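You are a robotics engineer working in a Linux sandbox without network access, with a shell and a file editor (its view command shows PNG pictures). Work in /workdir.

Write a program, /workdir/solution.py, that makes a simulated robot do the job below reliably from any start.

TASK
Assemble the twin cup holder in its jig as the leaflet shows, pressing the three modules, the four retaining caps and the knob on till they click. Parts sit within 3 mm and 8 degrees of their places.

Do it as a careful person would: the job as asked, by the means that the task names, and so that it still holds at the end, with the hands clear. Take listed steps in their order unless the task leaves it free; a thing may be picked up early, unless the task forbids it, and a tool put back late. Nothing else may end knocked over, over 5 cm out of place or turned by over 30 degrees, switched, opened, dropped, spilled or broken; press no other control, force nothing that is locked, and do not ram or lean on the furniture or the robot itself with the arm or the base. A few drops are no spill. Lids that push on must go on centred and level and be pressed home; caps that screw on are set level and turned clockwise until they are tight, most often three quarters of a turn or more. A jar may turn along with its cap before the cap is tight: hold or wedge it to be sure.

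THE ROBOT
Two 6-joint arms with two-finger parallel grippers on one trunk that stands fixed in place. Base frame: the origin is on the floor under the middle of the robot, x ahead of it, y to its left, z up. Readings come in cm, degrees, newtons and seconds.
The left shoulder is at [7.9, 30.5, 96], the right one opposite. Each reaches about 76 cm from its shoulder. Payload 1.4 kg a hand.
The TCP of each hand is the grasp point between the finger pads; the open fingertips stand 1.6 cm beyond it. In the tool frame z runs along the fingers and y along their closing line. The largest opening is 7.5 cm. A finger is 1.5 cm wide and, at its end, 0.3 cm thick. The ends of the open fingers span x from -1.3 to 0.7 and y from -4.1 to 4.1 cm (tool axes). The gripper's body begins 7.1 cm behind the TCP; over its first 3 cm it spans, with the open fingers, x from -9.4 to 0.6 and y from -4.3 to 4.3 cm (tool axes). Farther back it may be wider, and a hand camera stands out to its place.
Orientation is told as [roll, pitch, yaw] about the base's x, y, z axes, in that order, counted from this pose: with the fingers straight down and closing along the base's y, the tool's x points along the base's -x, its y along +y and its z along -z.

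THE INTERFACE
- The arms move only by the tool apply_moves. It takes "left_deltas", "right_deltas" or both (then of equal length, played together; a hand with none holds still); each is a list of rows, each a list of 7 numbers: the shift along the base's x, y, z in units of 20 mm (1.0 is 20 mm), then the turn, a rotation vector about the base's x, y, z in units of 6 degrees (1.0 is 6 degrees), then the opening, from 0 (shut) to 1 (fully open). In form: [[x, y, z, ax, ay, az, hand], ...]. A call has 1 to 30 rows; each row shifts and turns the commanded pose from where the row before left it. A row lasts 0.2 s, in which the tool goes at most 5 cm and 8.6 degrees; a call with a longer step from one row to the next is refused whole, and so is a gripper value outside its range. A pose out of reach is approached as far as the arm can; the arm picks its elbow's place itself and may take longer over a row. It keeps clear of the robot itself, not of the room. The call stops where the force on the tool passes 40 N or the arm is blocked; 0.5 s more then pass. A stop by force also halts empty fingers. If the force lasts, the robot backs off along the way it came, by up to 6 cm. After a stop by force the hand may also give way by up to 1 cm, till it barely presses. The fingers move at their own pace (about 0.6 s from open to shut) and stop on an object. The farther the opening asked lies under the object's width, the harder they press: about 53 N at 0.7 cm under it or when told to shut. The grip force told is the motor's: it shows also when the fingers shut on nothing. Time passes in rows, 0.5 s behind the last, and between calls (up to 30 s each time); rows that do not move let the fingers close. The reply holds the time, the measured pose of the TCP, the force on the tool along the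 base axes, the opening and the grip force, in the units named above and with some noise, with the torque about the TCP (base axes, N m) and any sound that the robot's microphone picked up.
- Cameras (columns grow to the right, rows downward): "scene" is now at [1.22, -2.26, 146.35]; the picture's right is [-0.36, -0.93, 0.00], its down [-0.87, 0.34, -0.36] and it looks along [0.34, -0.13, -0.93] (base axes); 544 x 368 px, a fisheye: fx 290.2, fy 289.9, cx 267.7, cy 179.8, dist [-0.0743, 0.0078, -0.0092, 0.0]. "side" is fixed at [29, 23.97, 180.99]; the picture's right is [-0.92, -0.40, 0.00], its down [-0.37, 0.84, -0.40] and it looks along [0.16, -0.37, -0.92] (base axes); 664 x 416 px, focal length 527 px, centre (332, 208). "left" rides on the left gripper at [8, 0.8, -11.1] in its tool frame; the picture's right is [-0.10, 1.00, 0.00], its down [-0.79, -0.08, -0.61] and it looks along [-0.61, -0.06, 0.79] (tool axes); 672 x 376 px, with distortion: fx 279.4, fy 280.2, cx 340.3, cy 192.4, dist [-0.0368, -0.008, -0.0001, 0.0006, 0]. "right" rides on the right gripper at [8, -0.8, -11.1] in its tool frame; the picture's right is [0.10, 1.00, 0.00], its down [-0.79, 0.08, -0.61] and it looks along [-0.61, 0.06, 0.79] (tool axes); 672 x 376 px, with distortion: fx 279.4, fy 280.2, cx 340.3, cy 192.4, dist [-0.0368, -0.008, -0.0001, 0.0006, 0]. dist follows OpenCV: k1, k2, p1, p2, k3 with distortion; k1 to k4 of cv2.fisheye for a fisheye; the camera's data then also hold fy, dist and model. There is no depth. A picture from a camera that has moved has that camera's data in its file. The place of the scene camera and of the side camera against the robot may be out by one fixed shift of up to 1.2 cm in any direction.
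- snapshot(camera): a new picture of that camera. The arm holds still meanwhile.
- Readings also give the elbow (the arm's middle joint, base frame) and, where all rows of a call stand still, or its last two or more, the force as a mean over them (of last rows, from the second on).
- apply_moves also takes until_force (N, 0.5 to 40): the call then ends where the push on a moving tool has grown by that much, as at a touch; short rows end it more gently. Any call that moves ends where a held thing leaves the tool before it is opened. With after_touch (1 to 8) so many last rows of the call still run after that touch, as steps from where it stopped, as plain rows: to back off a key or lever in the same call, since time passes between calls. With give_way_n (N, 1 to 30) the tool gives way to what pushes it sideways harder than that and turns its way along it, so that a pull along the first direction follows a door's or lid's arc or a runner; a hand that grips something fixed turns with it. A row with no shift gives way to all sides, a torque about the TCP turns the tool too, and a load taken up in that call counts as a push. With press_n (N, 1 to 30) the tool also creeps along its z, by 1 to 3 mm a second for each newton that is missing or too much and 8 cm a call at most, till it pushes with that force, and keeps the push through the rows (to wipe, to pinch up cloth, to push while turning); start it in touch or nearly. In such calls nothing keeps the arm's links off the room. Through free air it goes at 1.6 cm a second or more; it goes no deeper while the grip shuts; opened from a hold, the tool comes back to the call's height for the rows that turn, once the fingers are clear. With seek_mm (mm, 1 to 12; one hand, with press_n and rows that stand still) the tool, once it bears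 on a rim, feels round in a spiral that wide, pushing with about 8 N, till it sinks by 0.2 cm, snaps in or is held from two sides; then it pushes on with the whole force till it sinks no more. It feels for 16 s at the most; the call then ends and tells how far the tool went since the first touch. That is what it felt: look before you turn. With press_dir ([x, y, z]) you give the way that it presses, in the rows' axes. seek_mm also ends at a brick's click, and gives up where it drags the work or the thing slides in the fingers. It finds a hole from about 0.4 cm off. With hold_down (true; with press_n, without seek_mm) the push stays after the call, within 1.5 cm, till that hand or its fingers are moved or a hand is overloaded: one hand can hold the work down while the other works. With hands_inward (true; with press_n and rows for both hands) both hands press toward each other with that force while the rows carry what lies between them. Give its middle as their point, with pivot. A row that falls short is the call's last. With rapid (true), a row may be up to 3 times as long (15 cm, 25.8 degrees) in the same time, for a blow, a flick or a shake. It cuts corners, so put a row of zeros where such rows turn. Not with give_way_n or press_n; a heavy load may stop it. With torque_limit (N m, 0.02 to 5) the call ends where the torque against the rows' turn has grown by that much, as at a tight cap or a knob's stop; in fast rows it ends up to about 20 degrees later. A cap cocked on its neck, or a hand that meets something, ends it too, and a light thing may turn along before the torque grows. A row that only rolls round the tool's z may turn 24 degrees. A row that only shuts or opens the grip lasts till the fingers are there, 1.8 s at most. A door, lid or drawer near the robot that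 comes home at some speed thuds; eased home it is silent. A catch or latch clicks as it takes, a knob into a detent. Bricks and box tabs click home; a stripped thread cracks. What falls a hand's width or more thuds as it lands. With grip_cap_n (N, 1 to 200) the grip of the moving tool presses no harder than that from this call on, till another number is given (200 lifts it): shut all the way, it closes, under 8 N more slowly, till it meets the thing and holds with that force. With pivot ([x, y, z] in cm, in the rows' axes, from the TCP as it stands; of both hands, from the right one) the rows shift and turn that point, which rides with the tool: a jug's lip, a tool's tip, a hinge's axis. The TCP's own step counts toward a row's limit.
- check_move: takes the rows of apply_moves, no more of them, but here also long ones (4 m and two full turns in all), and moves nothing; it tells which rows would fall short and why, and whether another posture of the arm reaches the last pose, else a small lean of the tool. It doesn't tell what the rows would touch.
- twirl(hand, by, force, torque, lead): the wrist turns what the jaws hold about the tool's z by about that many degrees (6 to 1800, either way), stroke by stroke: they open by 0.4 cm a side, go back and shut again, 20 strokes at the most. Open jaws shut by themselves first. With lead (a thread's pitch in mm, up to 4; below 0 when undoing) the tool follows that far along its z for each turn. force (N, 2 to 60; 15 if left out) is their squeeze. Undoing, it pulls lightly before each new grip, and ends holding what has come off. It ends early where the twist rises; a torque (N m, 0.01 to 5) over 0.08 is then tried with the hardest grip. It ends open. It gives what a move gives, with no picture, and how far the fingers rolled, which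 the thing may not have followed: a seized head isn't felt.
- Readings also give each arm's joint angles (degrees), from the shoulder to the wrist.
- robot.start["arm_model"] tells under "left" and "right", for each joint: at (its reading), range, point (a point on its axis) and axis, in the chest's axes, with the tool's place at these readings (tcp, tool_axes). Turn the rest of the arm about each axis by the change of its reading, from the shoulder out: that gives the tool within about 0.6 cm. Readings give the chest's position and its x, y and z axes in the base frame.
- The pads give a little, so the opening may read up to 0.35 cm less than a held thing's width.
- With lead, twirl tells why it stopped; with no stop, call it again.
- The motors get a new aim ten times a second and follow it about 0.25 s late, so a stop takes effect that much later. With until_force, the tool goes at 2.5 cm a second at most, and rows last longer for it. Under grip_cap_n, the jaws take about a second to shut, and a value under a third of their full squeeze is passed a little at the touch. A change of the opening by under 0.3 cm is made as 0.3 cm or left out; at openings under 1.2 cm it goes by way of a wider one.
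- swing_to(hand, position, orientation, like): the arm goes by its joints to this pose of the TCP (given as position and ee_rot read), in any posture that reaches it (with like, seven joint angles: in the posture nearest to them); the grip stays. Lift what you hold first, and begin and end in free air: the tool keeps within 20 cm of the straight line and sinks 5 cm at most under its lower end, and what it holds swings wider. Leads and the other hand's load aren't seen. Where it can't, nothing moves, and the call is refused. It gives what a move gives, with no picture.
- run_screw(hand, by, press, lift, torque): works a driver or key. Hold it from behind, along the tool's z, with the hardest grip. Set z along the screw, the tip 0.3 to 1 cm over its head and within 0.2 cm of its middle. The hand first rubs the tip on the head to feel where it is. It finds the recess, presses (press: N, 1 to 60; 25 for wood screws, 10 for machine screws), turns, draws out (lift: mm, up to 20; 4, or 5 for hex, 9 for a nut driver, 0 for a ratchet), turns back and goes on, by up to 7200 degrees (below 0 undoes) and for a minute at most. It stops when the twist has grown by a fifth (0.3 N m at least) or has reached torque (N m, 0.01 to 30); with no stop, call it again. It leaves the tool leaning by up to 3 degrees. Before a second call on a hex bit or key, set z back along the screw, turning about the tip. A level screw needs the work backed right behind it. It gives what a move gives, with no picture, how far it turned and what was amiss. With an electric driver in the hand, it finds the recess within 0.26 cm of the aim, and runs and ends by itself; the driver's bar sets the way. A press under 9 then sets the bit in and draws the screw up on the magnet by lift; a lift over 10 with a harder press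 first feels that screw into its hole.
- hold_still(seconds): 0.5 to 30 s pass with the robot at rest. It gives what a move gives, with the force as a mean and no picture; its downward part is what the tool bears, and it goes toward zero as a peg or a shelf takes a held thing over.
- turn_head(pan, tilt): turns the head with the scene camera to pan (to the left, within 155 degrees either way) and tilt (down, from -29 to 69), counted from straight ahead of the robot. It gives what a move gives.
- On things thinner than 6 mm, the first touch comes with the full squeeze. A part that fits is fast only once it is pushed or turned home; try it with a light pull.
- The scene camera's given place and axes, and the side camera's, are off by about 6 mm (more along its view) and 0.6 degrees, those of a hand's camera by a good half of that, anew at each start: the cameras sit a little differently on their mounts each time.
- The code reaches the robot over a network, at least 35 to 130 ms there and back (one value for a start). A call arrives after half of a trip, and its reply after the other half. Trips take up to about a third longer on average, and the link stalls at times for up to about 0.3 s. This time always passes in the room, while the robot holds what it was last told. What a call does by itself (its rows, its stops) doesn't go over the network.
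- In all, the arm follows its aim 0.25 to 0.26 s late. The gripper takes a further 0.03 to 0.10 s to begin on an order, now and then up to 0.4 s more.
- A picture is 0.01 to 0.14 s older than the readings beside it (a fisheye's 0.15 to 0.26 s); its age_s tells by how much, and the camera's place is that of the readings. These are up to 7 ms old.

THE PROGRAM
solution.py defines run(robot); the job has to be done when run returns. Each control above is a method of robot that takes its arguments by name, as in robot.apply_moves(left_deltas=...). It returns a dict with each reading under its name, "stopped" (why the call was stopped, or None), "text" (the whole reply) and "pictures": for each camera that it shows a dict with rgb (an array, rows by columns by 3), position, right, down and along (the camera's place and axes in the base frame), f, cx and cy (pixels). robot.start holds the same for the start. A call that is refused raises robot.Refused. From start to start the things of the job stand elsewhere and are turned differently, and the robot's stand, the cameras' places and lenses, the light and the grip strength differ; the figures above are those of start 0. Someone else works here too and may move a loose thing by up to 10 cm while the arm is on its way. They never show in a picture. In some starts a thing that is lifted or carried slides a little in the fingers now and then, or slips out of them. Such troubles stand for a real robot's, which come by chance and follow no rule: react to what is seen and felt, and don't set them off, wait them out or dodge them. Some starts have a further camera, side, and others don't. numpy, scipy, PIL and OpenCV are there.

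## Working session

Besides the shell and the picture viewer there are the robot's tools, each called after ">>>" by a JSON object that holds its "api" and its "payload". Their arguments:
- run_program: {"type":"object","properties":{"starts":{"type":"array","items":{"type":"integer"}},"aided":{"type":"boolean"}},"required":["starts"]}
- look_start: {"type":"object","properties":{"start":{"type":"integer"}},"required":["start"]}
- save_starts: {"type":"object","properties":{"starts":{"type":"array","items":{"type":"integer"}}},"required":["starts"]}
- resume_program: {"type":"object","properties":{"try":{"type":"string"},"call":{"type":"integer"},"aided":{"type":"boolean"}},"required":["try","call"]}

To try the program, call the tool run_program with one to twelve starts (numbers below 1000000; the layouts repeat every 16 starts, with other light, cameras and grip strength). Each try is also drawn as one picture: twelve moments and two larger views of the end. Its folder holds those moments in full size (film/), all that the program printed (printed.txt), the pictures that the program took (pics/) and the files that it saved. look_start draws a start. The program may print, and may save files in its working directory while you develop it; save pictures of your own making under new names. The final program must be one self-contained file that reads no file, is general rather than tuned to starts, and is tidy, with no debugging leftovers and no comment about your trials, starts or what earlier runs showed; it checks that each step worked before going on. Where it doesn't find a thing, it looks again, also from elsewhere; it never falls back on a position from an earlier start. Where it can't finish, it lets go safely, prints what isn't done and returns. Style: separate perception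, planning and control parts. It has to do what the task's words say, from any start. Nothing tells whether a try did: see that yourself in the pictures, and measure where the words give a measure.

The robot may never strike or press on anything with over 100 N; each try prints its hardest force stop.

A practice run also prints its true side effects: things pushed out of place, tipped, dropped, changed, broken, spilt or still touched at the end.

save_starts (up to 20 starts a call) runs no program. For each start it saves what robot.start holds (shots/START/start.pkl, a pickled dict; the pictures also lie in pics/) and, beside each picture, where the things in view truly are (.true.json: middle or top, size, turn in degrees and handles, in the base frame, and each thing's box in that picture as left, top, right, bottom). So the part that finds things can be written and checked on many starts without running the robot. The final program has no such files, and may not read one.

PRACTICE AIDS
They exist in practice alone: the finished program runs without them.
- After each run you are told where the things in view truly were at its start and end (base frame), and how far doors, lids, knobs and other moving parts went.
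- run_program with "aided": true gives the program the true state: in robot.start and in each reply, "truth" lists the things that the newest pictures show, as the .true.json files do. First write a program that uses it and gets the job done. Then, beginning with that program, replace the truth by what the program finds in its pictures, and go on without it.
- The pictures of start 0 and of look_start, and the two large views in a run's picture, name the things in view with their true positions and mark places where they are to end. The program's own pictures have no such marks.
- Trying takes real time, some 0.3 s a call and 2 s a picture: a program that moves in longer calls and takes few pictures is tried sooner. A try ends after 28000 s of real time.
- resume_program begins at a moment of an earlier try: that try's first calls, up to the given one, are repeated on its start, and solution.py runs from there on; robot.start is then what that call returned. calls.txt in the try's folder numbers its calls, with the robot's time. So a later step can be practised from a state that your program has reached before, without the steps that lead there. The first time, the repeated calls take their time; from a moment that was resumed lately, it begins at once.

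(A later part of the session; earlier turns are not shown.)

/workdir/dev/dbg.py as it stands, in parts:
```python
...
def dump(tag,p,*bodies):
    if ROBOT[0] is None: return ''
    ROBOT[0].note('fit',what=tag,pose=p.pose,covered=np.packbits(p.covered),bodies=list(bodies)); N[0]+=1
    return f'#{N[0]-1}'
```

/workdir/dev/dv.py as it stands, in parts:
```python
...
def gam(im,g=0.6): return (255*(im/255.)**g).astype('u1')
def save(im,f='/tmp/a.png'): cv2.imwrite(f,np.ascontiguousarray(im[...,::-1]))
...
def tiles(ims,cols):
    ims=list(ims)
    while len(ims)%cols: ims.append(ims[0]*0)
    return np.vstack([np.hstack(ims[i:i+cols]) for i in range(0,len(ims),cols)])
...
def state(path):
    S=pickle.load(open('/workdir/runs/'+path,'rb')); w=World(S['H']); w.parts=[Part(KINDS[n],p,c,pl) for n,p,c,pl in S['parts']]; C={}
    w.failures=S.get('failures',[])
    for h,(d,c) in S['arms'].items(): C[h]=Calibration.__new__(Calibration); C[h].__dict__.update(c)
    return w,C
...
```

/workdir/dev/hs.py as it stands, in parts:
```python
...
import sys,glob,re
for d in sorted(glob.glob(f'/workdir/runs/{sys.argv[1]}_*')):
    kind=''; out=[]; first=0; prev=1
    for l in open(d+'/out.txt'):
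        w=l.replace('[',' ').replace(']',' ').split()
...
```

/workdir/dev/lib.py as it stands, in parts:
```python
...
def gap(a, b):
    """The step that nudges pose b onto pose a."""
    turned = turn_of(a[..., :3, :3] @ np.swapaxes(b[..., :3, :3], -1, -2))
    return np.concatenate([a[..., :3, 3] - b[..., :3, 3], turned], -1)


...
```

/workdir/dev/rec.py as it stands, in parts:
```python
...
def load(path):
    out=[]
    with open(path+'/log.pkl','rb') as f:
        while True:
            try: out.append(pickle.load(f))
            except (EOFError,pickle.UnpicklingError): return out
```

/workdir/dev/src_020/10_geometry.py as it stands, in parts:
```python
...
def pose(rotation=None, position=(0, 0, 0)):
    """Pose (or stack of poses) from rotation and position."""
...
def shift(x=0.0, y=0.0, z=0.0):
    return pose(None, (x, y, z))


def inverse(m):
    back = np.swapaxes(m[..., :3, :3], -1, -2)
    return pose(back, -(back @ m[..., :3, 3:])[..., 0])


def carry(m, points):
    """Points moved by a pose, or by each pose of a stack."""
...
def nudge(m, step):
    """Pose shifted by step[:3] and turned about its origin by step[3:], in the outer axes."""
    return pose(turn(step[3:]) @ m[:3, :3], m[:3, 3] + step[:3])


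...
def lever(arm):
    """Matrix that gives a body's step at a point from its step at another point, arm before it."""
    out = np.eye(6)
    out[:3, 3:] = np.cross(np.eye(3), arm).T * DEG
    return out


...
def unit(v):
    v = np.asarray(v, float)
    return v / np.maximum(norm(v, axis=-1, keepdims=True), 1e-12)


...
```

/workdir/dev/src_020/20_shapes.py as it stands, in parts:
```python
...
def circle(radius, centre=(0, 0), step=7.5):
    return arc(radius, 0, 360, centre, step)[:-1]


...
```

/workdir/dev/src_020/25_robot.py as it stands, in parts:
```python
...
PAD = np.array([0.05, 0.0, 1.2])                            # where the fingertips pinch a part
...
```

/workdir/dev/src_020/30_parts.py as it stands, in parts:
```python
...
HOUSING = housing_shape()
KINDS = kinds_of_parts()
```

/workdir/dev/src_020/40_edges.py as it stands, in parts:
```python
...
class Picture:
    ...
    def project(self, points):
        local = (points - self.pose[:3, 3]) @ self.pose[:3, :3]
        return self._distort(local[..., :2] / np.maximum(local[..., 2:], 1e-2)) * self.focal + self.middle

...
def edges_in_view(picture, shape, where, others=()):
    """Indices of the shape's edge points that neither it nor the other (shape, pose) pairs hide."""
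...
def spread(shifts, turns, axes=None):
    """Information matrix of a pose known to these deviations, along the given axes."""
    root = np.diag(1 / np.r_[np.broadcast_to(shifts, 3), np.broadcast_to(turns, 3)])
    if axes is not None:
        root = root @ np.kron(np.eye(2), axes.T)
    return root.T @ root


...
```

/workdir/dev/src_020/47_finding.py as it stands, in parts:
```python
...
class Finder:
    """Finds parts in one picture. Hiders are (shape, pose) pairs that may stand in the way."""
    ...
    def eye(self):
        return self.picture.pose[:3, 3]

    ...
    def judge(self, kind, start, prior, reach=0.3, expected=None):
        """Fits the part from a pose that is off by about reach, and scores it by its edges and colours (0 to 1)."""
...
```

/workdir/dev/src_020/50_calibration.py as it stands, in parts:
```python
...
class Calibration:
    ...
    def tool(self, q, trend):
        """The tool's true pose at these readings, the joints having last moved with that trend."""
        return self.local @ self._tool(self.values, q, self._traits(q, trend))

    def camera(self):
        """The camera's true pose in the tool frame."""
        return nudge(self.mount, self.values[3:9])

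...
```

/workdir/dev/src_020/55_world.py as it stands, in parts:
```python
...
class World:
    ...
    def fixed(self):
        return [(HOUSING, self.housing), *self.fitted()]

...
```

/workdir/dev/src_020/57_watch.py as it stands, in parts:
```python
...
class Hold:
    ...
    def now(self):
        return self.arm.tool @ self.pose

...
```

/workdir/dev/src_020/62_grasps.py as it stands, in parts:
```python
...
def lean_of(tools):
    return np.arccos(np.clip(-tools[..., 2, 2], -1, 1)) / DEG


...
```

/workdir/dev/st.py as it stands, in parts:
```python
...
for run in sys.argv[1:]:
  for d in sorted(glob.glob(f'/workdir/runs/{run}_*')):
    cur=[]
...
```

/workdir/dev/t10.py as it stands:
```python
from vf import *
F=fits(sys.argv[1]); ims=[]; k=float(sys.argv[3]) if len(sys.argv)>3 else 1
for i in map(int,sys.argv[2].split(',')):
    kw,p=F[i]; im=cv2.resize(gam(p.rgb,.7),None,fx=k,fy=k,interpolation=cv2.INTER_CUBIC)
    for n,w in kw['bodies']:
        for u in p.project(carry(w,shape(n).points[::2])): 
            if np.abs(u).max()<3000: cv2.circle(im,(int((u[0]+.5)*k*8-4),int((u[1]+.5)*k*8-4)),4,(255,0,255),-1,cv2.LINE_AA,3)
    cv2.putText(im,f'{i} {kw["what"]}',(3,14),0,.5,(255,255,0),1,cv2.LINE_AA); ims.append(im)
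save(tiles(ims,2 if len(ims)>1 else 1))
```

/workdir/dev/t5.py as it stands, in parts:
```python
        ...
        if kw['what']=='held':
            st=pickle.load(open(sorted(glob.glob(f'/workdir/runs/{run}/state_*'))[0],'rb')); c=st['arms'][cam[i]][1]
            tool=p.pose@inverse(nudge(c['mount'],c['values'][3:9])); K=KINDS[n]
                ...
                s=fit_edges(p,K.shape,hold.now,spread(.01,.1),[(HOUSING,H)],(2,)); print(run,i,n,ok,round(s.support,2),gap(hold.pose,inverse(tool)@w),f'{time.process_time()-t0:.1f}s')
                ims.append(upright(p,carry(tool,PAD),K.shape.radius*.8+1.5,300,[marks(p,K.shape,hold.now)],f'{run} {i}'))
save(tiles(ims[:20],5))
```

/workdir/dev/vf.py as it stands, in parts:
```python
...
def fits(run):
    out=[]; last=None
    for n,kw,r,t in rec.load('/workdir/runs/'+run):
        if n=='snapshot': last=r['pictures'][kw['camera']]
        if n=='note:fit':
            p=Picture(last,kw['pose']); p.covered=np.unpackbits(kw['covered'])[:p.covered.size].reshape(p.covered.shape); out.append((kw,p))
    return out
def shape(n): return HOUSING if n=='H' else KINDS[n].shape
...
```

```bash
cd /workdir/dev && cat > pl.py <<'EOF'
"""pl.py RUN: 'placed' records by kind"""
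import sys,glob,collections
R=collections.defaultdict(list)
for d in sorted(glob.glob(f'/workdir/runs/{sys.argv[1]}_*')):
    kind=None; prev=[]
    for l in open(d+'/out.txt'):
        w=l.replace('[','').replace(']','').split()
        if len(w)<2: continue
        if w[1]=='plan': kind=w[2]
        if w[1]=='placed':
            A=prev[1]=='anchor' and prev[0]==w[0] and float(prev[3])
            R[kind].append((float(w[3]),f"{d.split('start')[1]}{w[2]}:{w[3]}/{w[4]}/{w[5]}z{w[8]}"+(f'(A{A})' if not A or A<.66 else '')))
        prev=w
for k,v in R.items():
    v.sort(); print(k,len(v),'median',v[len(v)//2][0],*[s for _,s in v[:8]])
EOF
python pl.py 020
```

```text
mat 15 median 0.61 25#31:.43/.81/129z-.13 19#29:.47/.82/131z-.18 25#56:.47/.84/143z-.14 17#34:.56/.87/160z-.14 20#40:.56/.85/165z-.22 21#30:.58/.86/147z-.20 27#32:.58/.78/180z-.13 18#30:.61/.87/167z-.12
grip 43 median 0.74 22#135:.02/.38/42z.01(A0.37) 25#91:.07/.41/71z.03 25#88:.21/.46/65z1.28 19#89:.60/.70/44z.02 20#108:.61/.73/55z-.04 17#120:.62/.80/50z-.18 18#93:.64/.78/68z-.05 18#128:.66/.80/64z-.01
dimmer 14 median 0.76 25#195:.60/.81/72z-.02 17#185:.63/.83/72z-.04 18#171:.64/.85/72z-.03 19#166:.69/.86/73z-.04 22#176:.71/.91/70z-.06 25#192:.74/.79/82z1.46 27#191:.74/.89/71z-.08 17#182:.76/.81/80z1.23
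lamp 14 median 0.85 22#197:.59/.80/49z-.02 25#215:.61/.80/49z-.03 27#214:.62/.82/49z-.08 17#215:.63/.88/49z-.05 18#192:.67/.85/47z-.02 20#193:.71/.85/48z-.07 19#186:.79/.82/60z1.60 25#212:.85/.90/60z1.59
charger 14 median 0.7 19#215:.57/.83/109z-.15 27#239:.63/.77/114z.63 20#214:.64/.80/120z1.22 22#217:.64/.82/150z1.16 22#220:.66/.81/121z-.24 25#234:.66/.83/120z1.17 17#235:.68/.81/118z-.25 17#232:.70/.88/120z1.16
ring 14 median 0.86 22#246:.84/.86/390z.02(A0.64) 17#278:.85/.88/403z-.03 20#305:.85/.88/375z.00 27#260:.85/.88/384z-.06 18#233:.86/.89/388z.03(A0.61) 18#277:.86/.86/340z.03 20#230:.86/.89/405z-.02 25#272:.86/.89/392z-.09
bezel 7 median 0.51 22#274:.28/.66/413z-.12 18#295:.42/.68/614z-.06 25#287:.48/.69/397z-.19 17#318:.51/.71/468z.95 17#329:.66/.72/695z-.06 19#264:.66/.67/594z-.17 20#372:.70/.70/698z-.15
cap 24 median 0.9 22#348:.05/.05/63z.60(A0.19) 18#382:.63/.63/65z.10 17#399:.76/.76/68z.11 20#435:.79/.79/63z.09 25#317:.82/.82/62z.25(A0.65) 19#308:.84/.84/63z.11(A0.65) 19#326:.84/.84/63z.12 17#371:.86/.86/63z.10
knob 6 median 0.77 25#370:.61/.61/79z.01 18#436:.64/.64/80z.05(A0.62) 17#421:.73/.73/81z.14(A0.65) 19#343:.77/.77/77z-.19 22#367:.81/.81/78z.16 20#450:.82/.82/78z.04
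```

```bash
cd /workdir/dev && sed -n '/^def fit_housing/,$p' src/45_search.py; cat src/50_calibration.py | sed -n 5,79p; for d in ../runs/020_*; do echo -n "${d##*start}: "; awk '$2=="anchor" && $4<.66 {printf "%s:%s/%s ",$3,$4,$5}' $d/out.txt | cut -c1-400; echo; done
```

```text
def fit_housing(picture, expected, doubt, hiders=()):
    """The housing's pose in a picture whose camera is known to about doubt (cm, at the housing)."""
    prior = spread(2 * doubt + 0.2, 3 * doubt + 0.5)
    best = fit_edges(picture, HOUSING, expected, prior, hiders) if doubt < 0.6 else Fit(expected)
    if best.support < 0.6:
        reach = 14 + 2 * doubt
        levels = expected[2, 3] + np.array([0, -0.8, 0.8]) * doubt
        yaws = heading(expected) + np.linspace(-3, 3, 5) * min(doubt, 3)
        for _, start in search_outline(picture, HOUSING, expected[:2, 3] - reach, expected[:2, 3] + reach,
                                       levels, yaws, 0.25):
            fit = fit_edges(picture, HOUSING, start, prior, hiders, (10, 8, 6, 4, 3, 2, 2))
            if norm(gap(fit.pose, expected)[:3]) < 2 + 4 * doubt:
                best = max(best, fit, key=lambda f: f.support)
    return best


def discover_housing(picture):
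    """The housing's fit in a picture, wherever it stands before the robot, or None.

    The bezel has the same outline, but its size in the picture shows that it lies lower.
    """
    starts = []
    for _, start in search_outline(picture, HOUSING, (25, -55), (80, 40), HOUSING_TOP + np.array([-2, 0, 2]),
                                   np.arange(-118, -61, 4), 0.3, 20):
        if all(norm(start[:2, 3] - other[:2, 3]) > 5 for other in starts):
            starts.append(start)
    reaches = (10, 8, 6, 4, 3, 2, 2) if picture.pose[2, 3] < 125 else (3, 2, 2, 2)
    fits = [fit_edges(picture, HOUSING, start, spread(3, 5), (), reaches) for start in starts[:3]]
    return max((fit for fit in fits if fit.support > 0.8 and fit.count > 200 and abs(fit.pose[2, 3] - HOUSING_TOP) < 2.8),
               key=lambda fit: fit.support, default=None)


def agreed_housing(fits):
    """The housing's pose from its fits by camera; those that don't ride on a hand are placed best."""
    best = max(fits.values(), key=lambda fit: fit.support).pose
    rows = np.array([(*fit.pose[:2, 3], heading(fit.pose), 1 if camera in HANDS else 4) for camera, fit in fits.items()
                     if norm(fit.pose[:2, 3] - best[:2, 3]) < 8])
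    x, y, yaw = np.average(rows[:, :3], 0, rows[:, 3])
    return pose(rot(2, yaw), (x, y, HOUSING_TOP))


def fit_camera_mount(picture, mount, opening):
    """The camera's pose in the tool frame, from the outlines of the dark fingers against what lies behind."""
    pieces = [(a + (b - a) * t, unit(b - a), outward) for line, outward in ((FINGER_FRONT, 1), (FINGER_BACK, -1))
              for a, b in zip(line, line[1:]) for t in (0.125, 0.375, 0.625, 0.875)]
    points, tangents, outward = (np.array(column) for column in zip(*pieces))
    points = on_both_fingers(points, opening).reshape(-1, 3)
    tangents, outward = on_both_fingers(tangents, 0).reshape(-1, 3), np.r_[outward, -outward]
    prior, now, grey = spread(0.3, 0.25), mount, picture.tone.mean(2)
    for reach in (16, 10, 6, 3, 2, 2):
        picture.pose = now
        pixels, normals = picture.normals(points, tangents)
        normals *= np.sign(((picture.project(points + 0.01 * outward[:, None] * Y_AXIS) - pixels) * normals)
                           .sum(1, keepdims=True))
        offsets = np.arange(-reach - 1, reach + 1.01, 0.25)
        profile = picture.sample(grey, pixels[:, None] + offsets[:, None] * normals[:, None], cv2.INTER_CUBIC)
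        rise, offsets = profile[:, 8:] - profile[:, :-8], offsets[4:-4]
        best = (rise * np.exp(-0.5 * (offsets / reach) ** 2)).argmax(1)
        by_point = -picture.slopes(points, normals)
        slopes = np.c_[by_point, np.cross(points - now[:3, 3], by_point) * DEG]
        trust = (rise.max(1) > 12) / 0.5 ** 2
        step, information = robust_step(slopes, offsets[best], trust, reach, prior, gap(now, mount))
        now = nudge(now, step)
    return Fit(now, np.mean((np.abs(offsets[best] - slopes @ step) < 0.7) & (trust > 0)), len(points), information)


class Calibration:
    """How one arm's true joints and camera differ from its readings, learned from known things in view.

    The values are a shift of the arm's base, a step of the camera on its mount, and for each joint
    an offset, the play toward its last motion, the sag under load and the play toward that load.
    """

    USUAL = np.r_[np.zeros(15), -0.18, -0.07, -0.03, -0.02, -0.08, -0.05, 0, 0.09, 0, 0.35, 0.2, 0, 0, 0, 0, 0.02, 0.05, 0]
    DOUBT = np.r_[3, 3, 0.2, np.full(6, np.inf), 2, 1.5, 1.5, 4, 3, 3, np.full(6, 0.05),
                  0.01, 0.04, 0.1, 0.2, 0.2, 0.2, 0.01, 0.01, 0.01, 0.05, 0.05, 0.05]
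    SCATTER = np.diag([0.04, 0.04, 0.04, 0.12, 0.12, 0.12]) ** 2

    def __init__(self, hand, mount):
        self.hand, self.mount = hand, mount.pose
        self.values, self.views = self.USUAL.copy(), []
        self.local = np.eye(4)      # a last correction, good near the posture of the latest view
        unsure = np.linalg.inv(mount.information + spread(0.3, 0.25)) + np.linalg.inv(spread(0.05, 0.1))
        self.prior = np.diag(self.DOUBT ** -2.0)
        self.prior[3:9, 3:9] = np.linalg.inv(unsure)

    def _traits(self, q, trend):
        load = weight_torques(self.hand, q)
        return np.stack([np.ones_like(load), trend + 0 * load, load, np.tanh(load / 0.05)], -2)

    def _tool(self, values, q, traits):
        return shift(*values[:3]) @ forward(self.hand, q + (values[9:].reshape(4, 6) * traits).sum(-2))

    def tool(self, q, trend):
        """The tool's true pose at these readings, the joints having last moved with that trend."""
        return self.local @ self._tool(self.values, q, self._traits(q, trend))

    def camera(self):
        """The camera's true pose in the tool frame."""
        return nudge(self.mount, self.values[3:9])

    def rough_readings(self, tool):
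        return backward(self.hand, shift(*-self.values[:3]) @ tool) - self.values[9:15]

    def rough_tools(self, q):
        return shift(*self.values[:3]) @ forward(self.hand, q + self.values[9:15])

    def readings(self, tool, trend=0.0):
        """The joint readings at which the tool truly has that pose, or comes nearest to it."""
        true = backward(self.hand, shift(*-self.values[:3]) @ inverse(self.local) @ tool, least_bend=10.0)
        return true - (self.values[9:].reshape(4, 6) * self._traits(true - self.values[9:15], trend)).sum(-2)

    def learn(self, q, trend, picture, fit, truth, unsure=0.0):
        """Takes in that a thing fitted in the picture truly has a pose (known but for the covariance unsure)."""
        camera = truth @ inverse(fit.pose) @ picture.pose
        to_camera = lever(camera[:3, 3] - truth[:3, 3])
        variance = np.linalg.inv(fit.information + spread(50, 100)) + unsure
        weight = np.linalg.cholesky(np.linalg.inv(to_camera @ variance @ to_camera.T + self.SCATTER)).T
        self.views.append((q, self._traits(q, trend), camera, weight))
        self.views = self.views[:15] + self.views[15:][-60:]
        qs, traits, cameras, weights = (np.array(column) for column in zip(*self.views))

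        def misfit(values):
            errors = gap(self._tool(values, qs, traits) @ nudge(self.mount, values[3:9]), cameras)
            return (weights @ errors[..., None])[..., 0]

        errors = misfit(self.values)
        slopes = np.stack([misfit(self.values + step) - errors for step in np.eye(len(self.values)) * 0.01], -1) * 100
        trust = np.ones(len(qs))
        for _ in range(4):
            weighted = (slopes * trust[:, None, None]).reshape(-1, len(self.values))
            step = -np.linalg.solve(weighted.T @ slopes.reshape(weighted.shape) + self.prior,
                                    weighted.T @ errors.ravel() + self.prior @ (self.values - self.USUAL))
            trust = 1 / (1 + ((errors + slopes @ step) ** 2).sum(1) / 25)
        self.values, self.local = self.values + step, np.eye(4)
        seen = self.tool(q, trend) @ self.camera() @ inverse(camera) @ truth
        known = np.linalg.inv(variance)
        left = np.linalg.solve(known + spread(0.2, 0.2), known @ gap(seen, truth))
        self.local = truth @ inverse(nudge(truth, left))


17: #305:.00/0 #309:.65/81 #311:.54/101 #330:.64/368 #352:.64/622 #354:.62/582 #356:.65/621 #358:.62/577 #362:.56/586 #368:.64/538 #376:.65/256 #380:.65/263 #390:.58/252 #392:.52/236 #394:.57/272 #396:.48/266 #404:.63/463 #406:.61/415 #408:.60/435 #410:.51/489 #416:.64/488 #418:.61/471 #420:.65/376 

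18: #222:.61/322 #226:.57/338 #230:.63/302 #232:.61/368 #286:.52/189 #296:.57/504 #311:.63/575 #316:.65/638 #318:.61/521 #320:.65/664 #331:.60/242 #335:.59/248 #337:.62/222 #339:.62/240 #341:.59/222 #343:.62/241 #345:.46/235 #347:.58/251 #350:.61/256 #352:.62/245 #354:.64/230 #359:.60/417 #365:.53/274 #367:.53/271 #369:.58/269 #371:.53/277 #373:.52/265 #375:.57/280 #377:.55/279 #379:.54/268 #385:.60/4

19: #248:.64/296 #255:.41/187 #292:.65/296 #294:.65/198 #301:.59/533 #303:.56/675 #307:.65/646 #311:.65/180 #313:.63/218 #315:.61/234 #317:.62/250 #319:.62/249 #321:.61/259 #323:.54/254 

20: #318:.56/218 #322:.60/130 #326:.52/162 #328:.53/179 #330:.51/213 #334:.47/192 #336:.55/147 #338:.63/126 #340:.54/153 #342:.52/145 #348:.62/194 #350:.63/234 #357:.00/0 #376:.58/465 #391:.62/563 #398:.65/494 #406:.64/520 #428:.54/254 #430:.59/251 #432:.58/233 

21: 
22: #134:.37/428 #225:.54/387 #245:.64/353 #253:.00/0 #275:.55/452 #282:.62/324 #297:.57/283 #299:.63/281 #303:.62/291 #321:.65/424 #323:.65/203 #325:.51/200 #329:.58/242 #331:.62/248 #333:.58/224 #335:.59/248 #337:.65/230 #339:.62/236 #341:.58/231 #343:.62/235 #345:.59/239 #347:.19/116 

25: #273:.64/163 #276:.00/0 #278:.64/149 #288:.57/152 #295:.65/315 #308:.65/472 #310:.57/455 #312:.64/506 #316:.65/533 #320:.52/445 #323:.60/468 #346:.61/256 #348:.58/242 #352:.62/405 

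27: #251:.62/321 
```

```bash
cd /workdir/dev && python t10.py 020_start22 134,225,347,253 1; cat t6.py
```

```text
from vf import *
F=fits(sys.argv[1]); ims=[]
print([(i,kw['what']) for i,(kw,p) in enumerate(F) if kw['bodies'][0][0]=='bezel'])
def sup(p,shape,w,k=1.):
    i=edges_in_view(p,shape,w); P=carry(w,shape.points[i]); px,n=p.normals(P,shape.tangents[i]@w[:3,:3].T); o,st=p.find_edges(px,n,2)
    good=(abs(o)<.7)&(st>EDGE_FLOOR); weak=(abs(o)<.7)&~good
    im=cv2.resize(gam(p.rgb,.55),None,fx=k,fy=k,interpolation=cv2.INTER_CUBIC)
    for m,c in ((good,(0,255,0)),(weak,(255,255,0)),(~good&~weak,(255,0,0))):
        for u in px[m]: cv2.circle(im,(int((u[0]+.5)*k*8-4),int((u[1]+.5)*k*8-4)),6,c,-1,cv2.LINE_AA,3)
    return im
for i in map(int,sys.argv[2].split(',')):
    kw,p=F[i]; n,w=kw['bodies'][0]; ims.append(sup(p,shape(n),w,float(sys.argv[3])))
save(tiles(ims,2 if len(ims)>1 else 1))
```

View /tmp/a.png

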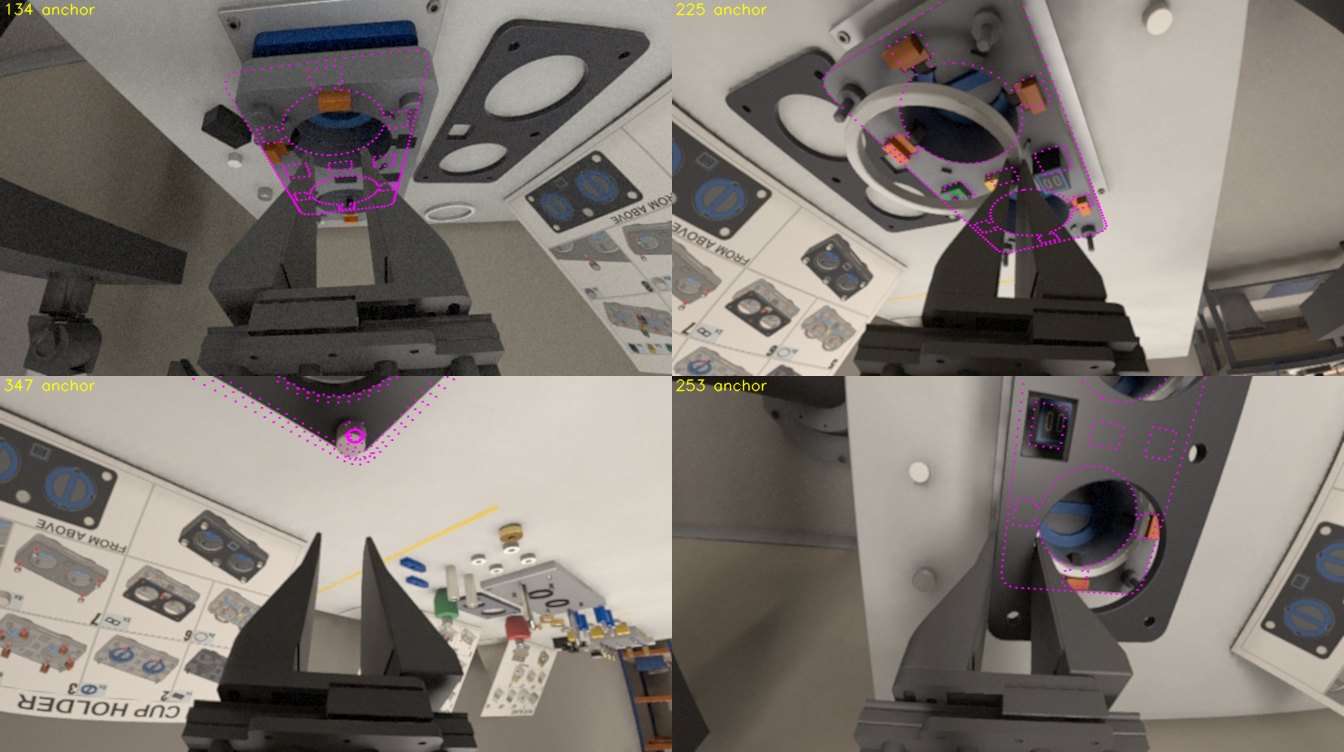

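```bash
cd /workdir/dev && awk '$1>=1364' ../runs/020_start27/out.txt | grep -v -E "trim|anchor|STATE" | cut -c1-140 | head -44; for s in 18 19 20; do echo == $s; grep -B7 "bezel does not sit" ../runs/020_start$s/out.txt | grep -E "plan|held|slipped|grip " | cut -c1-120; done
```

```text
1364   placed #291 .89 .91 364 [.12 -.12 -.10 -.18 -.74 -.00]
1364 DONE ring
1364 plan bezel right drag lean 37 37 cost 26.94 place None .00 pad [8.60 -.22 .65]
1370   locate bezel #292  .72 .86 1.00 [.07 -.42 -.19 -.21 .21 -.64]
1389  on [.62 .16 -.23 -.59 1.34 1.06]
1392  dragged [.75 -2.77 -.17 2.78 -.24 4.40] [.38 -5.49 .00]
1400   cand bezel .72 1.72 [2.56 18.02 -5.65] False
1400   cand bezel .39 .48 [8.20 24.77 -6.02] True
1400 plan bezel right drag lean 37 37 cost 26.10 place None .00 pad [8.51 -.24 .50]
1406   locate bezel #294  .60 .30 .30 [-.09 -.04 -.20 -.19 .24 .06]
1420  on [.62 .41 -.21 -.43 2.05 .76]
1422  dragged [.64 -.01 -.15 1.17 .34 3.55] [.18 -2.49 .00]
1428   cand bezel .74 1.76 [2.54 18.03 -5.64] False
1428   cand bezel .41 .38 [8.03 24.31 -5.77] True
1428 plan bezel right drag lean 38 38 cost 26.12 place None .00 pad [8.51 -.24 .50]
1434   locate bezel #296  .59 .16 .30 [-.09 -.01 -.19 -.13 .34 .16]
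1453  on [.14 .06 -.17 -.34 1.41 .51]
1454  dragged [.16 -.23 -.15 1.14 1.29 3.21] [.18 -2.49 .00]
1461   cand bezel .72 1.56 [2.54 18.02 -5.66] False
1461   cand bezel .42 .64 [7.94 24.15 -5.69] True
1461 plan bezel right drag lean 38 38 cost 26.13 place None .00 pad [8.51 -.24 .50]
1467   locate bezel #298  .61 .28 .30 [-.04 -.13 -.16 -.09 .26 -.04]
1486  on [.50 .36 -.19 -.39 1.77 .60]
1488  dragged [.53 -.17 -.13 1.43 .42 3.31] [.18 -2.49 .00]
1495   cand bezel .73 1.64 [2.55 18.02 -5.66] False
1495   cand bezel .42 .56 [8.06 24.29 -5.78] True
1495 plan bezel right drag lean 38 38 cost 26.13 place None .00 pad [8.51 -.24 .50]
1500   locate bezel #300  .60 .30 .30 [-.05 -.13 -.14 -.07 .25 -.01]
1520  on [.35 .38 -.19 -.23 1.67 .55]
1522  dragged [.38 -.12 -.13 1.42 .98 3.07] [.18 -2.49 .00]
1530   cand bezel .70 1.60 [2.58 18.00 -5.64] False
1530 plan bezel right drag lean 37 37 cost 26.13 place None .00 pad [8.51 -.24 .50]
1538   locate bezel #302  .60 .24 .30 [.02 -.12 -.11 -.09 .16 .09]
1559  on [.17 .27 -.22 -.28 1.93 .44]
1560  dragged [.21 -.15 -.14 1.12 1.18 2.90] [.18 -2.49 .00]
1567   cand bezel .75 1.72 [2.54 18.03 -5.65] False
1567   cand bezel .43 .58 [7.95 24.28 -5.76] True
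1567 plan bezel right drag lean 38 38 cost 26.16 place None .00 pad [8.51 -.24 .50]
1573   locate bezel #304  .62 .26 .30 [.00 -.15 -.09 -.08 .17 -.05]
1594  on [.14 .29 -.22 -.25 2.39 .36]
1596  dragged [.18 -.21 -.16 1.28 1.03 3.08] [.18 -2.49 .00]
1604   cand bezel .74 1.72 [2.55 18.03 -5.66] False
1604   cand bezel .44 .48 [7.97 24.31 -5.80] True
1604 plan bezel right drag lean 38 38 cost 26.16 place None .00 pad [8.51 -.24 .50]
== 18
1311  grip 2.07 2.07
1316   slipped .20 .26
1316   held #281 .20 655 [.09 -.02 -.10 -.88 1.13 .17]
== 19
1154 plan bezel left  lean 50 50 cost 22.11 place None .00 pad [-10.56 .00 .75]
1171  grip 2.04 2.07
1176   slipped .30 .31
1176   held #250 .30 574 [.03 .05 .22 -.85 .84 -.38]
== 20
1396  grip 2.05 2.07
1401   slipped .34 .47
1401   held #307 .34 614 [.05 -.14 .14 .09 .71 .70]
1465  grip 2.01 2.15
1470   slipped .37 .44
1470   held #313 .37 658 [.02 .19 .21 -1.86 .44 -.84]
```

```bash
cd /workdir/dev && awk '$1>=1604' ../runs/020_start27/out.txt | grep -E "plan|held|slipped|grip |dragged" | cut -c1-120 | tail -16; python - <<'EOF'
from vf import *
ims=[]
for run,i in (('18',281),('19',250),('20',307),('20',313)):
    kw,p=fits('020_start'+run)[i]; im=gam(p.rgb,.6)
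    for n,w in kw['bodies']:
        for u in p.project(carry(w,shape(n).points[edges_in_view(p,shape(n),w)])): cv2.circle(im,(int(u[0]*8),int(u[1]*8)),4,(255,0,255),-1,cv2.LINE_AA,3)
    cv2.putText(im,f'{run} {i}',(3,14),0,.5,(255,255,0),1,cv2.LINE_AA); ims.append(im)
save(tiles(ims,2))
EOF
```

```text
1625  dragged [.18 -.36 -.08 1.33 1.09 2.83] [.18 -2.49 .00]
1632 plan bezel right drag lean 38 38 cost 26.14 place None .00 pad [8.51 -.24 .50]
1655  dragged [.02 -.09 -.16 1.59 1.41 2.91] [.17 -2.49 .00]
1662 plan bezel right drag lean 38 38 cost 26.15 place None .00 pad [8.51 -.24 .50]
1692  dragged [.08 -.20 -.15 1.40 1.18 2.92] [.17 -2.49 .00]
1699 plan bezel right drag lean 38 38 cost 26.16 place None .00 pad [8.51 -.24 .50]
1717  dragged [.06 -.01 -.14 1.60 1.06 3.14] [.17 -2.49 .00]
1724 plan bezel right drag lean 38 38 cost 26.17 place None .00 pad [8.51 -.24 .50]
1752  dragged [-.01 -2.20 -.09 1.07 1.63 1.09] [.17 -2.49 .00]
1760 plan bezel right  lean 45 45 cost 19.22 place None .00 pad [10.56 .00 .75]
1780  grip 1.94 2.07
1785   held #317 .73 653 [-.03 .03 .07 .54 -.02 .23]
1795 plan bezel right  lean 30 30 cost 5.61 place 0 .00 pad [.00 .00 .69]
1810  grip 3.60 3.74
1815   slipped .42 .42
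1815   held #319 .42 802 [-.10 .02 -.03 -.11 -1.90 -.41]
```

View /tmp/a.png

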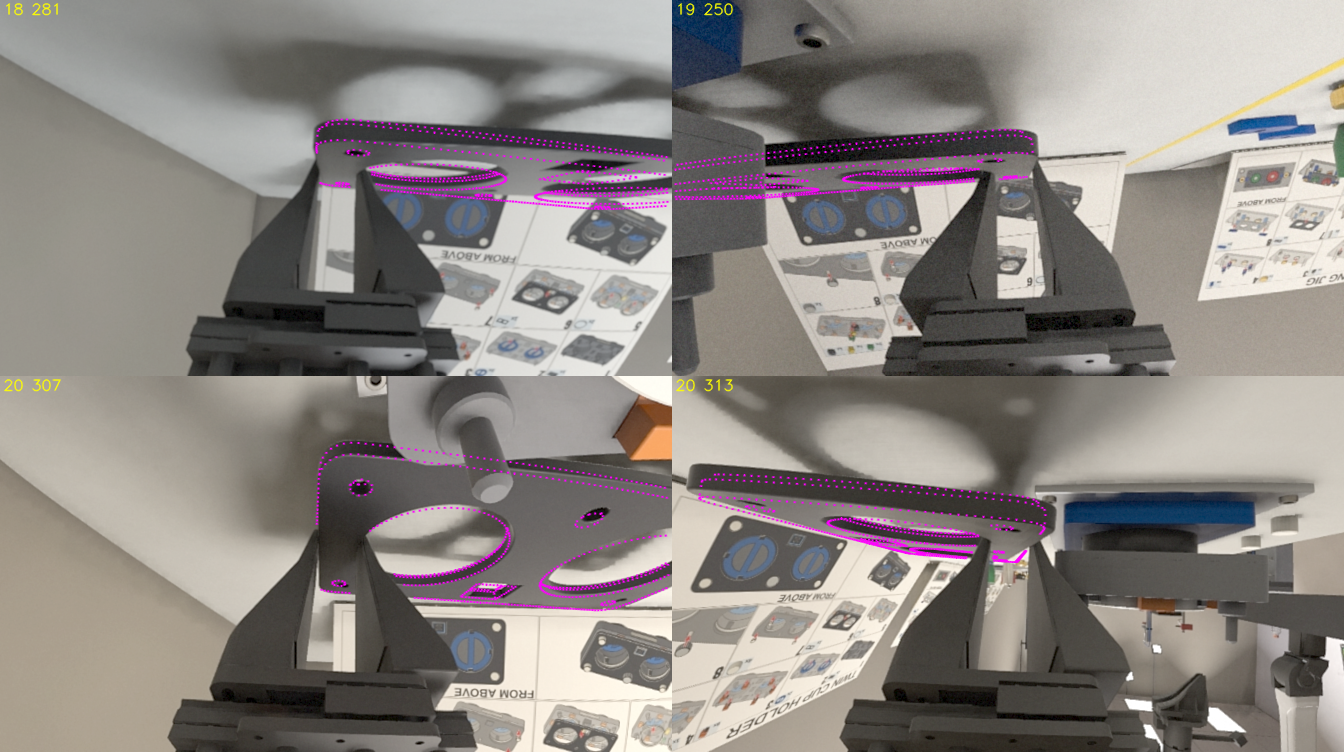

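```bash
cd /workdir/dev && sed -i '/^print(\[(i,kw/d' t6.py && python t6.py 020_start27 319 1.9; sed -n '/^def fit_edges/,$p' src/40_edges.py
```

```text
def fit_edges(picture, shape, start, prior, others=(), reaches=(6, 4, 3, 2, 2), expected=None):
    """Pose at which the shape's edges best match the picture; prior holds it to the expected pose."""
    expected = start if expected is None else expected
    now, index = start, ()
    for count, reach in enumerate(reaches):
        if count in (0, 2):
            index = edges_in_view(picture, shape, now, others)
        if len(index) < 8:
            return Fit(start)
        points = carry(now, shape.points[index])
        pixels, normals = picture.normals(points, shape.tangents[index] @ now[:3, :3].T)
        offsets, strength = picture.find_edges(pixels, normals, reach)
        by_point = picture.slopes(points, normals)
        slopes = np.c_[by_point, np.cross(points - now[:3, 3], by_point) * DEG]
        trust = np.clip(strength / EDGE_FLOOR - 0.6, 0, 2) / 2 / (0.5 + 0.1 * reach) ** 2
        step, information = robust_step(slopes, offsets, trust, reach, prior, gap(now, expected))
        now = nudge(now, step)
    borne_out = (np.abs(offsets - slopes @ step) < 0.7) & (strength > EDGE_FLOOR)
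    return Fit(now, borne_out.mean(), len(index), information)
```

View /tmp/a.png

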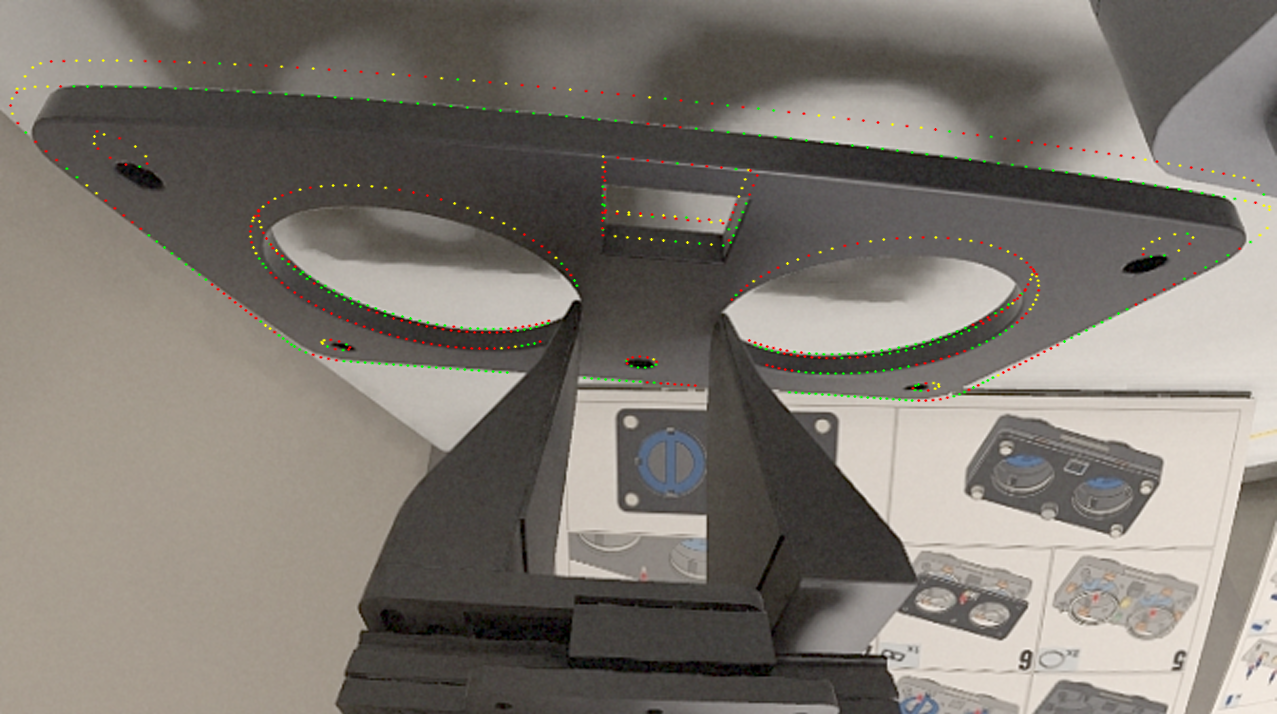

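```bash
cd /workdir/dev && cat > hd.py <<'EOF'
"""hd.py RUN...: collects first-look pictures of held flat parts into hd.pkl"""
from vf import *
import glob,re
out=[]
for run in sys.argv[1:]:
  for d in sorted(glob.glob(f'/workdir/runs/{run}_*')):
    name=d.split('/')[-1]; F=None; prev=''; st=sorted(glob.glob(d+'/state_*'),key=lambda f:int(f.split('_')[-1][:-4]))
    for l in open(d+'/out.txt'):
        w=l.replace('[','').replace(']','').split()
        if len(w)<2: continue
        if w[1]=='plan': kind=w[2]; hand=w[3]
        if w[1]=='STATE': cur=w[2]
        if w[1]=='held' and prev=='grip' and kind in ('bezel','ring','mat'):
            F=F or fits(name); kw,p=F[int(w[2][1:])]; W,C=state(f'{name}/state_{cur}.pkl'); tool=p.pose@inverse(C[hand].camera())
            found=inverse(tool)@kw['bodies'][0][1]; step=np.array(w[5:11],float); init=nudge(found,-step) if kind!='ring' else None
            if kind=='ring': continue
            out.append(dict(name=name[:3]+'/'+name[9:]+w[2],kind=kind,pic=p,tool=tool,init=init,sup=float(w[3]),fixed=[(('H' if s is HOUSING else None),x) for s,x in W.fixed()][:1]))
        if w[1] in('grip','held'): prev=w[1]
pickle.dump(out,open('hd.pkl','wb')); print(len(out))
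EOF
python hd.py 020 && cat > /tmp/t.py <<'EOF'
from vf import *
D=pickle.load(open('hd.pkl','rb'))
for d in D:
    if d['kind']!='bezel': continue
    kind=KINDS['bezel']; tool=d['tool']; now=tool@d['init']; p=d['pic']; finder=Finder(p,[(HOUSING,d['fixed'][0][1])])
    pinch=carry(tool,PAD); about=lever(pinch-now[:3,3]); y=tool[:3,1]; x=unit(np.cross(y,now[:3,2]))
    def fit(step,sh,tu,reach=.35):
        prior=spread(sh,tu,tool[:3,:3]); start=shift(*pinch)@nudge(np.eye(4),step)@shift(*-pinch)@now
        return finder.judge(kind,start,about.T@prior@about,reach).fit
    t0=time.time(); R=[(fit(np.r_[s*x,w*x+pt*y],(.4,.05,.4),(4,5,4)),s,w,pt) for s in (-.7,0,.7) for w in (-8,-4,0,4,8) for pt in (-7,0,7)]
    R.sort(key=lambda r:-r[0].support); b=R[0][0]; g=gap(b.pose@shift(*carry(inverse(now),pinch)),now@shift(*carry(inverse(now),pinch)))
    ax=np.array([x,y,now[:3,2]])
    print(d['name'],'lean',round(lean_of(tool)),d['sup'],'->',[round(float(r[0].support),2) for r in R[:5]],R[0][1:],ax@g[:3],ax@g[3:],round(time.time()-t0,1))
EOF
python - < /tmp/t.py
```

```text
41
020/17#304 lean 10 0.7 -> [0.73, 0.72, 0.7, 0.66, 0.5] (0, 0, 0) [-0.07 -0.   -0.23] [ 0.31 -0.94 -2.08] 1.3
020/17#321 lean 17 0.58 -> [0.56, 0.42, 0.39, 0.34, 0.31] (0, 0, 0) [-0.01  0.01  0.02] [ 0.45  0.05 -0.25] 2.1
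020/18#281 lean 43 0.2 -> [0.35, 0.34, 0.29, 0.27, 0.26] (0.7, -4, 0) [-0.04 -0.16  0.  ] [-2.83  0.01  0.04] 2.0
020/18#285 lean 38 0.68 -> [0.68, 0.68, 0.37, 0.27, 0.26] (0, 0, 0) [-0.05  0.02  0.05] [-0.    0.12 -0.55] 1.6
020/19#250 lean 49 0.3 -> [0.76, 0.55, 0.54, 0.54, 0.41] (-0.7, 0, 0) [-0.39  0.03  0.05] [ 1.69  0.13 -1.92] 3.5
020/19#252 lean 50 0.7 -> [0.7, 0.69, 0.41, 0.41, 0.37] (0, 0, 0) [-0.    0.1   0.08] [ 0.15 -0.26  0.03] 2.3
020/19#254 lean 18 0.65 -> [0.69, 0.53, 0.44, 0.44, 0.43] (0, 0, 0) [ 0.    0.04 -0.  ] [ 0.14 -0.38 -1.05] 1.3
020/20#307 lean 24 0.34 -> [0.7, 0.47, 0.36, 0.35, 0.3] (-0.7, 0, 0) [-0.19 -0.02 -0.1 ] [-0.05 -0.01  1.35] 4.0
020/20#313 lean 50 0.37 -> [0.56, 0.44, 0.42, 0.41, 0.41] (-0.7, 0, 0) [-1.09  0.04  0.14] [1.29 0.65 1.  ] 1.7
020/20#315 lean 33 0.64 -> [0.73, 0.52, 0.46, 0.31, 0.31] (0, 0, 0) [-0.25 -0.04  0.04] [-0.2  -0.1  -0.07] 3.1
020/20#317 lean 15 0.77 -> [0.76, 0.47, 0.44, 0.4, 0.39] (0, 0, 0) [ 0.04  0.   -0.09] [ 0.33 -0.62 -1.59] 1.6
020/20#347 lean 15 0.78 -> [0.77, 0.46, 0.46, 0.42, 0.42] (0, 0, 0) [-0.04  0.01 -0.14] [ 0.56 -0.49 -0.48] 1.6
020/20#354 lean 1 0.71 -> [0.72, 0.72, 0.48, 0.47, 0.43] (0, 0, -7) [ 0.11 -0.   -0.03] [ 0.42 -0.34 -0.17] 1.4
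020/20#356 lean 30 0.58 -> [0.6, 0.51, 0.4, 0.39, 0.36] (0, 0, 0) [-0.14  0.01 -0.03] [ 0.39 -0.71 -0.11] 1.9
020/20#360 lean 20 0.75 -> [0.74, 0.49, 0.4, 0.35, 0.35] (0, 0, 0) [-0.12  0.01 -0.04] [ 0.16 -0.56  1.63] 1.4
020/22#252 lean 15 0.65 -> [0.72, 0.72, 0.66, 0.65, 0.47] (0, 0, -7) [ 0.01 -0.01 -0.2 ] [ 0.33 -1.28 -1.29] 1.5
020/25#275 lean 9 0.73 -> [0.73, 0.72, 0.64, 0.58, 0.49] (0, 0, 0) [-0.19  0.02 -0.09] [ 0.02 -0.17  0.38] 1.5
020/27#317 lean 45 0.73 -> [0.78, 0.64, 0.51, 0.36, 0.36] (0, 0, 0) [-0.18  0.    0.05] [-0.31  0.05 -1.  ] 1.8
020/27#319 lean 32 0.42 -> [0.7, 0.41, 0.41, 0.36, 0.32] (0.7, 0, 0) [0.49 0.03 0.07] [-0.13 -0.44  0.45] 2.9
```

```bash
cd /workdir/dev && sed -n '/^def edge_field/,/^def /p' src/45_search.py src/40_edges.py | head -30; sed -n '/    def find_edges/,/^def /p' src/40_edges.py | head -50; sed -n '/^def edges_in_view/,/^def /p' src/40_edges.py; sed -n '/def seen_edges/,/    def /p' src/20_shapes.py
```

```text
def edge_field(grey, valid, full=0.04, sharp=False, blur=1.25):
    """Each pixel's edge as a vector at twice its angle, of length one at full contrast.

    If only sharp edges are wanted, an edge counts by how much it stands out of the shading about it.
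    """
    tone = cv2.GaussianBlur(np.log(grey + 25), (0, 0), blur)
    across, down = (cv2.Sobel(tone, -1, *order) * (blur / 8) for order in ((1, 0), (0, 1)))
    size = np.hypot(across, down) + 1e-6
    own = size - sharp * cv2.morphologyEx(size, cv2.MORPH_OPEN, cv2.getStructuringElement(cv2.MORPH_ELLIPSE, (7, 7)))
    scale = valid * own ** 2 / (own ** 2 + full ** 2) / size ** 2
    return (across ** 2 - down ** 2) * scale, 2 * across * down * scale


class PlanView:
    """A picture as seen from straight above on a level plane, and the edges in it."""

    def __init__(self, picture, low, high, height, cell, **edge_options):
        self.cell = cell
        xs, ys = (np.arange(a, b, cell) for a, b in zip(low, high))
        self.points = np.stack(np.broadcast_arrays(xs[None], ys[:, None], height), -1)
        self.pixels = picture.project(self.points)
        self.valid = picture.shows(self.pixels, 1).astype(np.float32)
        self.field = edge_field(picture.sample(picture.tone, self.pixels).mean(2), self.valid, **edge_options)

    def match(self, points, tangents):
        """How well the edges bear out an outline whose origin lies at each cell, from -1 to 1."""
        half = int(np.abs(points[:, :2]).max() / self.cell) + 2
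        cells = np.rint(points[:, :2] / self.cell).astype(int) + half
        angle = 2 * np.arctan2(tangents[:, 0], -tangents[:, 1])
        sums = []
    def find_edges(self, pixels, normals, reach):
        """For each point the offset of the likeliest edge along its normal, and that edge's strength.

        An edge counts by how much it stands out of the shading beside it, so that soft shadows count little.
        """
        offsets, change, level = self.edge_strength(pixels, normals, reach + 2)
        shading = cv2.erode(change, np.ones((1, 11), np.uint8))
        offsets, change, level, shading = offsets[4:-4], change[:, 4:-4], level[:, 4:-4], shading[:, 4:-4]
        peaks = np.zeros_like(change)
        inner = change[:, 1:-1]
        peaks[:, 1:-1] = ((change - shading) / level)[:, 1:-1] * ((inner > change[:, :-2]) & (inner >= change[:, 2:]))
        best = (np.sqrt(peaks) * np.exp(-(offsets / reach) ** 2)).argmax(1).clip(1, len(offsets) - 2)
        row = np.arange(len(pixels))
        before, peak, after = (change[row, best + k] for k in (-1, 0, 1))
        fine = 0.25 * (before - after) / np.minimum(before - 2 * peak + after, -1e-9)
        return offsets[best] + np.clip(fine, -0.5, 0.5), peaks[row, best]


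@dataclass
class Fit:
    pose: np.ndarray
    support: float = 0.0        # share of the edges in view that the picture bears out
    count: int = 0              # edge points in view
    information: np.ndarray = None


EDGE_FLOOR = 0.0145


def edges_in_view(picture, shape, where, others=()):
def edges_in_view(picture, shape, where, others=()):
    """Indices of the shape's edge points that neither it nor the other (shape, pose) pairs hide."""
    eye = picture.pose[:3, 3]
    index = shape.seen_edges(carry(inverse(where), eye))
    index = index[picture.shows(picture.project(carry(where, shape.points[index])))]
    for other, there in others:
        into = inverse(there)
        index = index[~other.hides(carry(into @ where, shape.points[index]), carry(into, eye))]
    return index


def spread(shifts, turns, axes=None):
    def seen_edges(self, eye):
        """Indices of the edge points that show from the eye."""
        facing = (self.normals * unit(eye - self.points)[:, None]).sum(2) > 0
        index = np.flatnonzero(np.where(self.round, facing[:, 0] != facing[:, 1], facing.any(1)))
        return index[~self.hides(self.points[index], eye)]


class Stencil(Shape):
    """A body that is matched in pictures by the upper rims of its first prism alone."""

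    def _sample(self):
    def seen_edges(self, eye):
        return np.arange(len(self.points))
```

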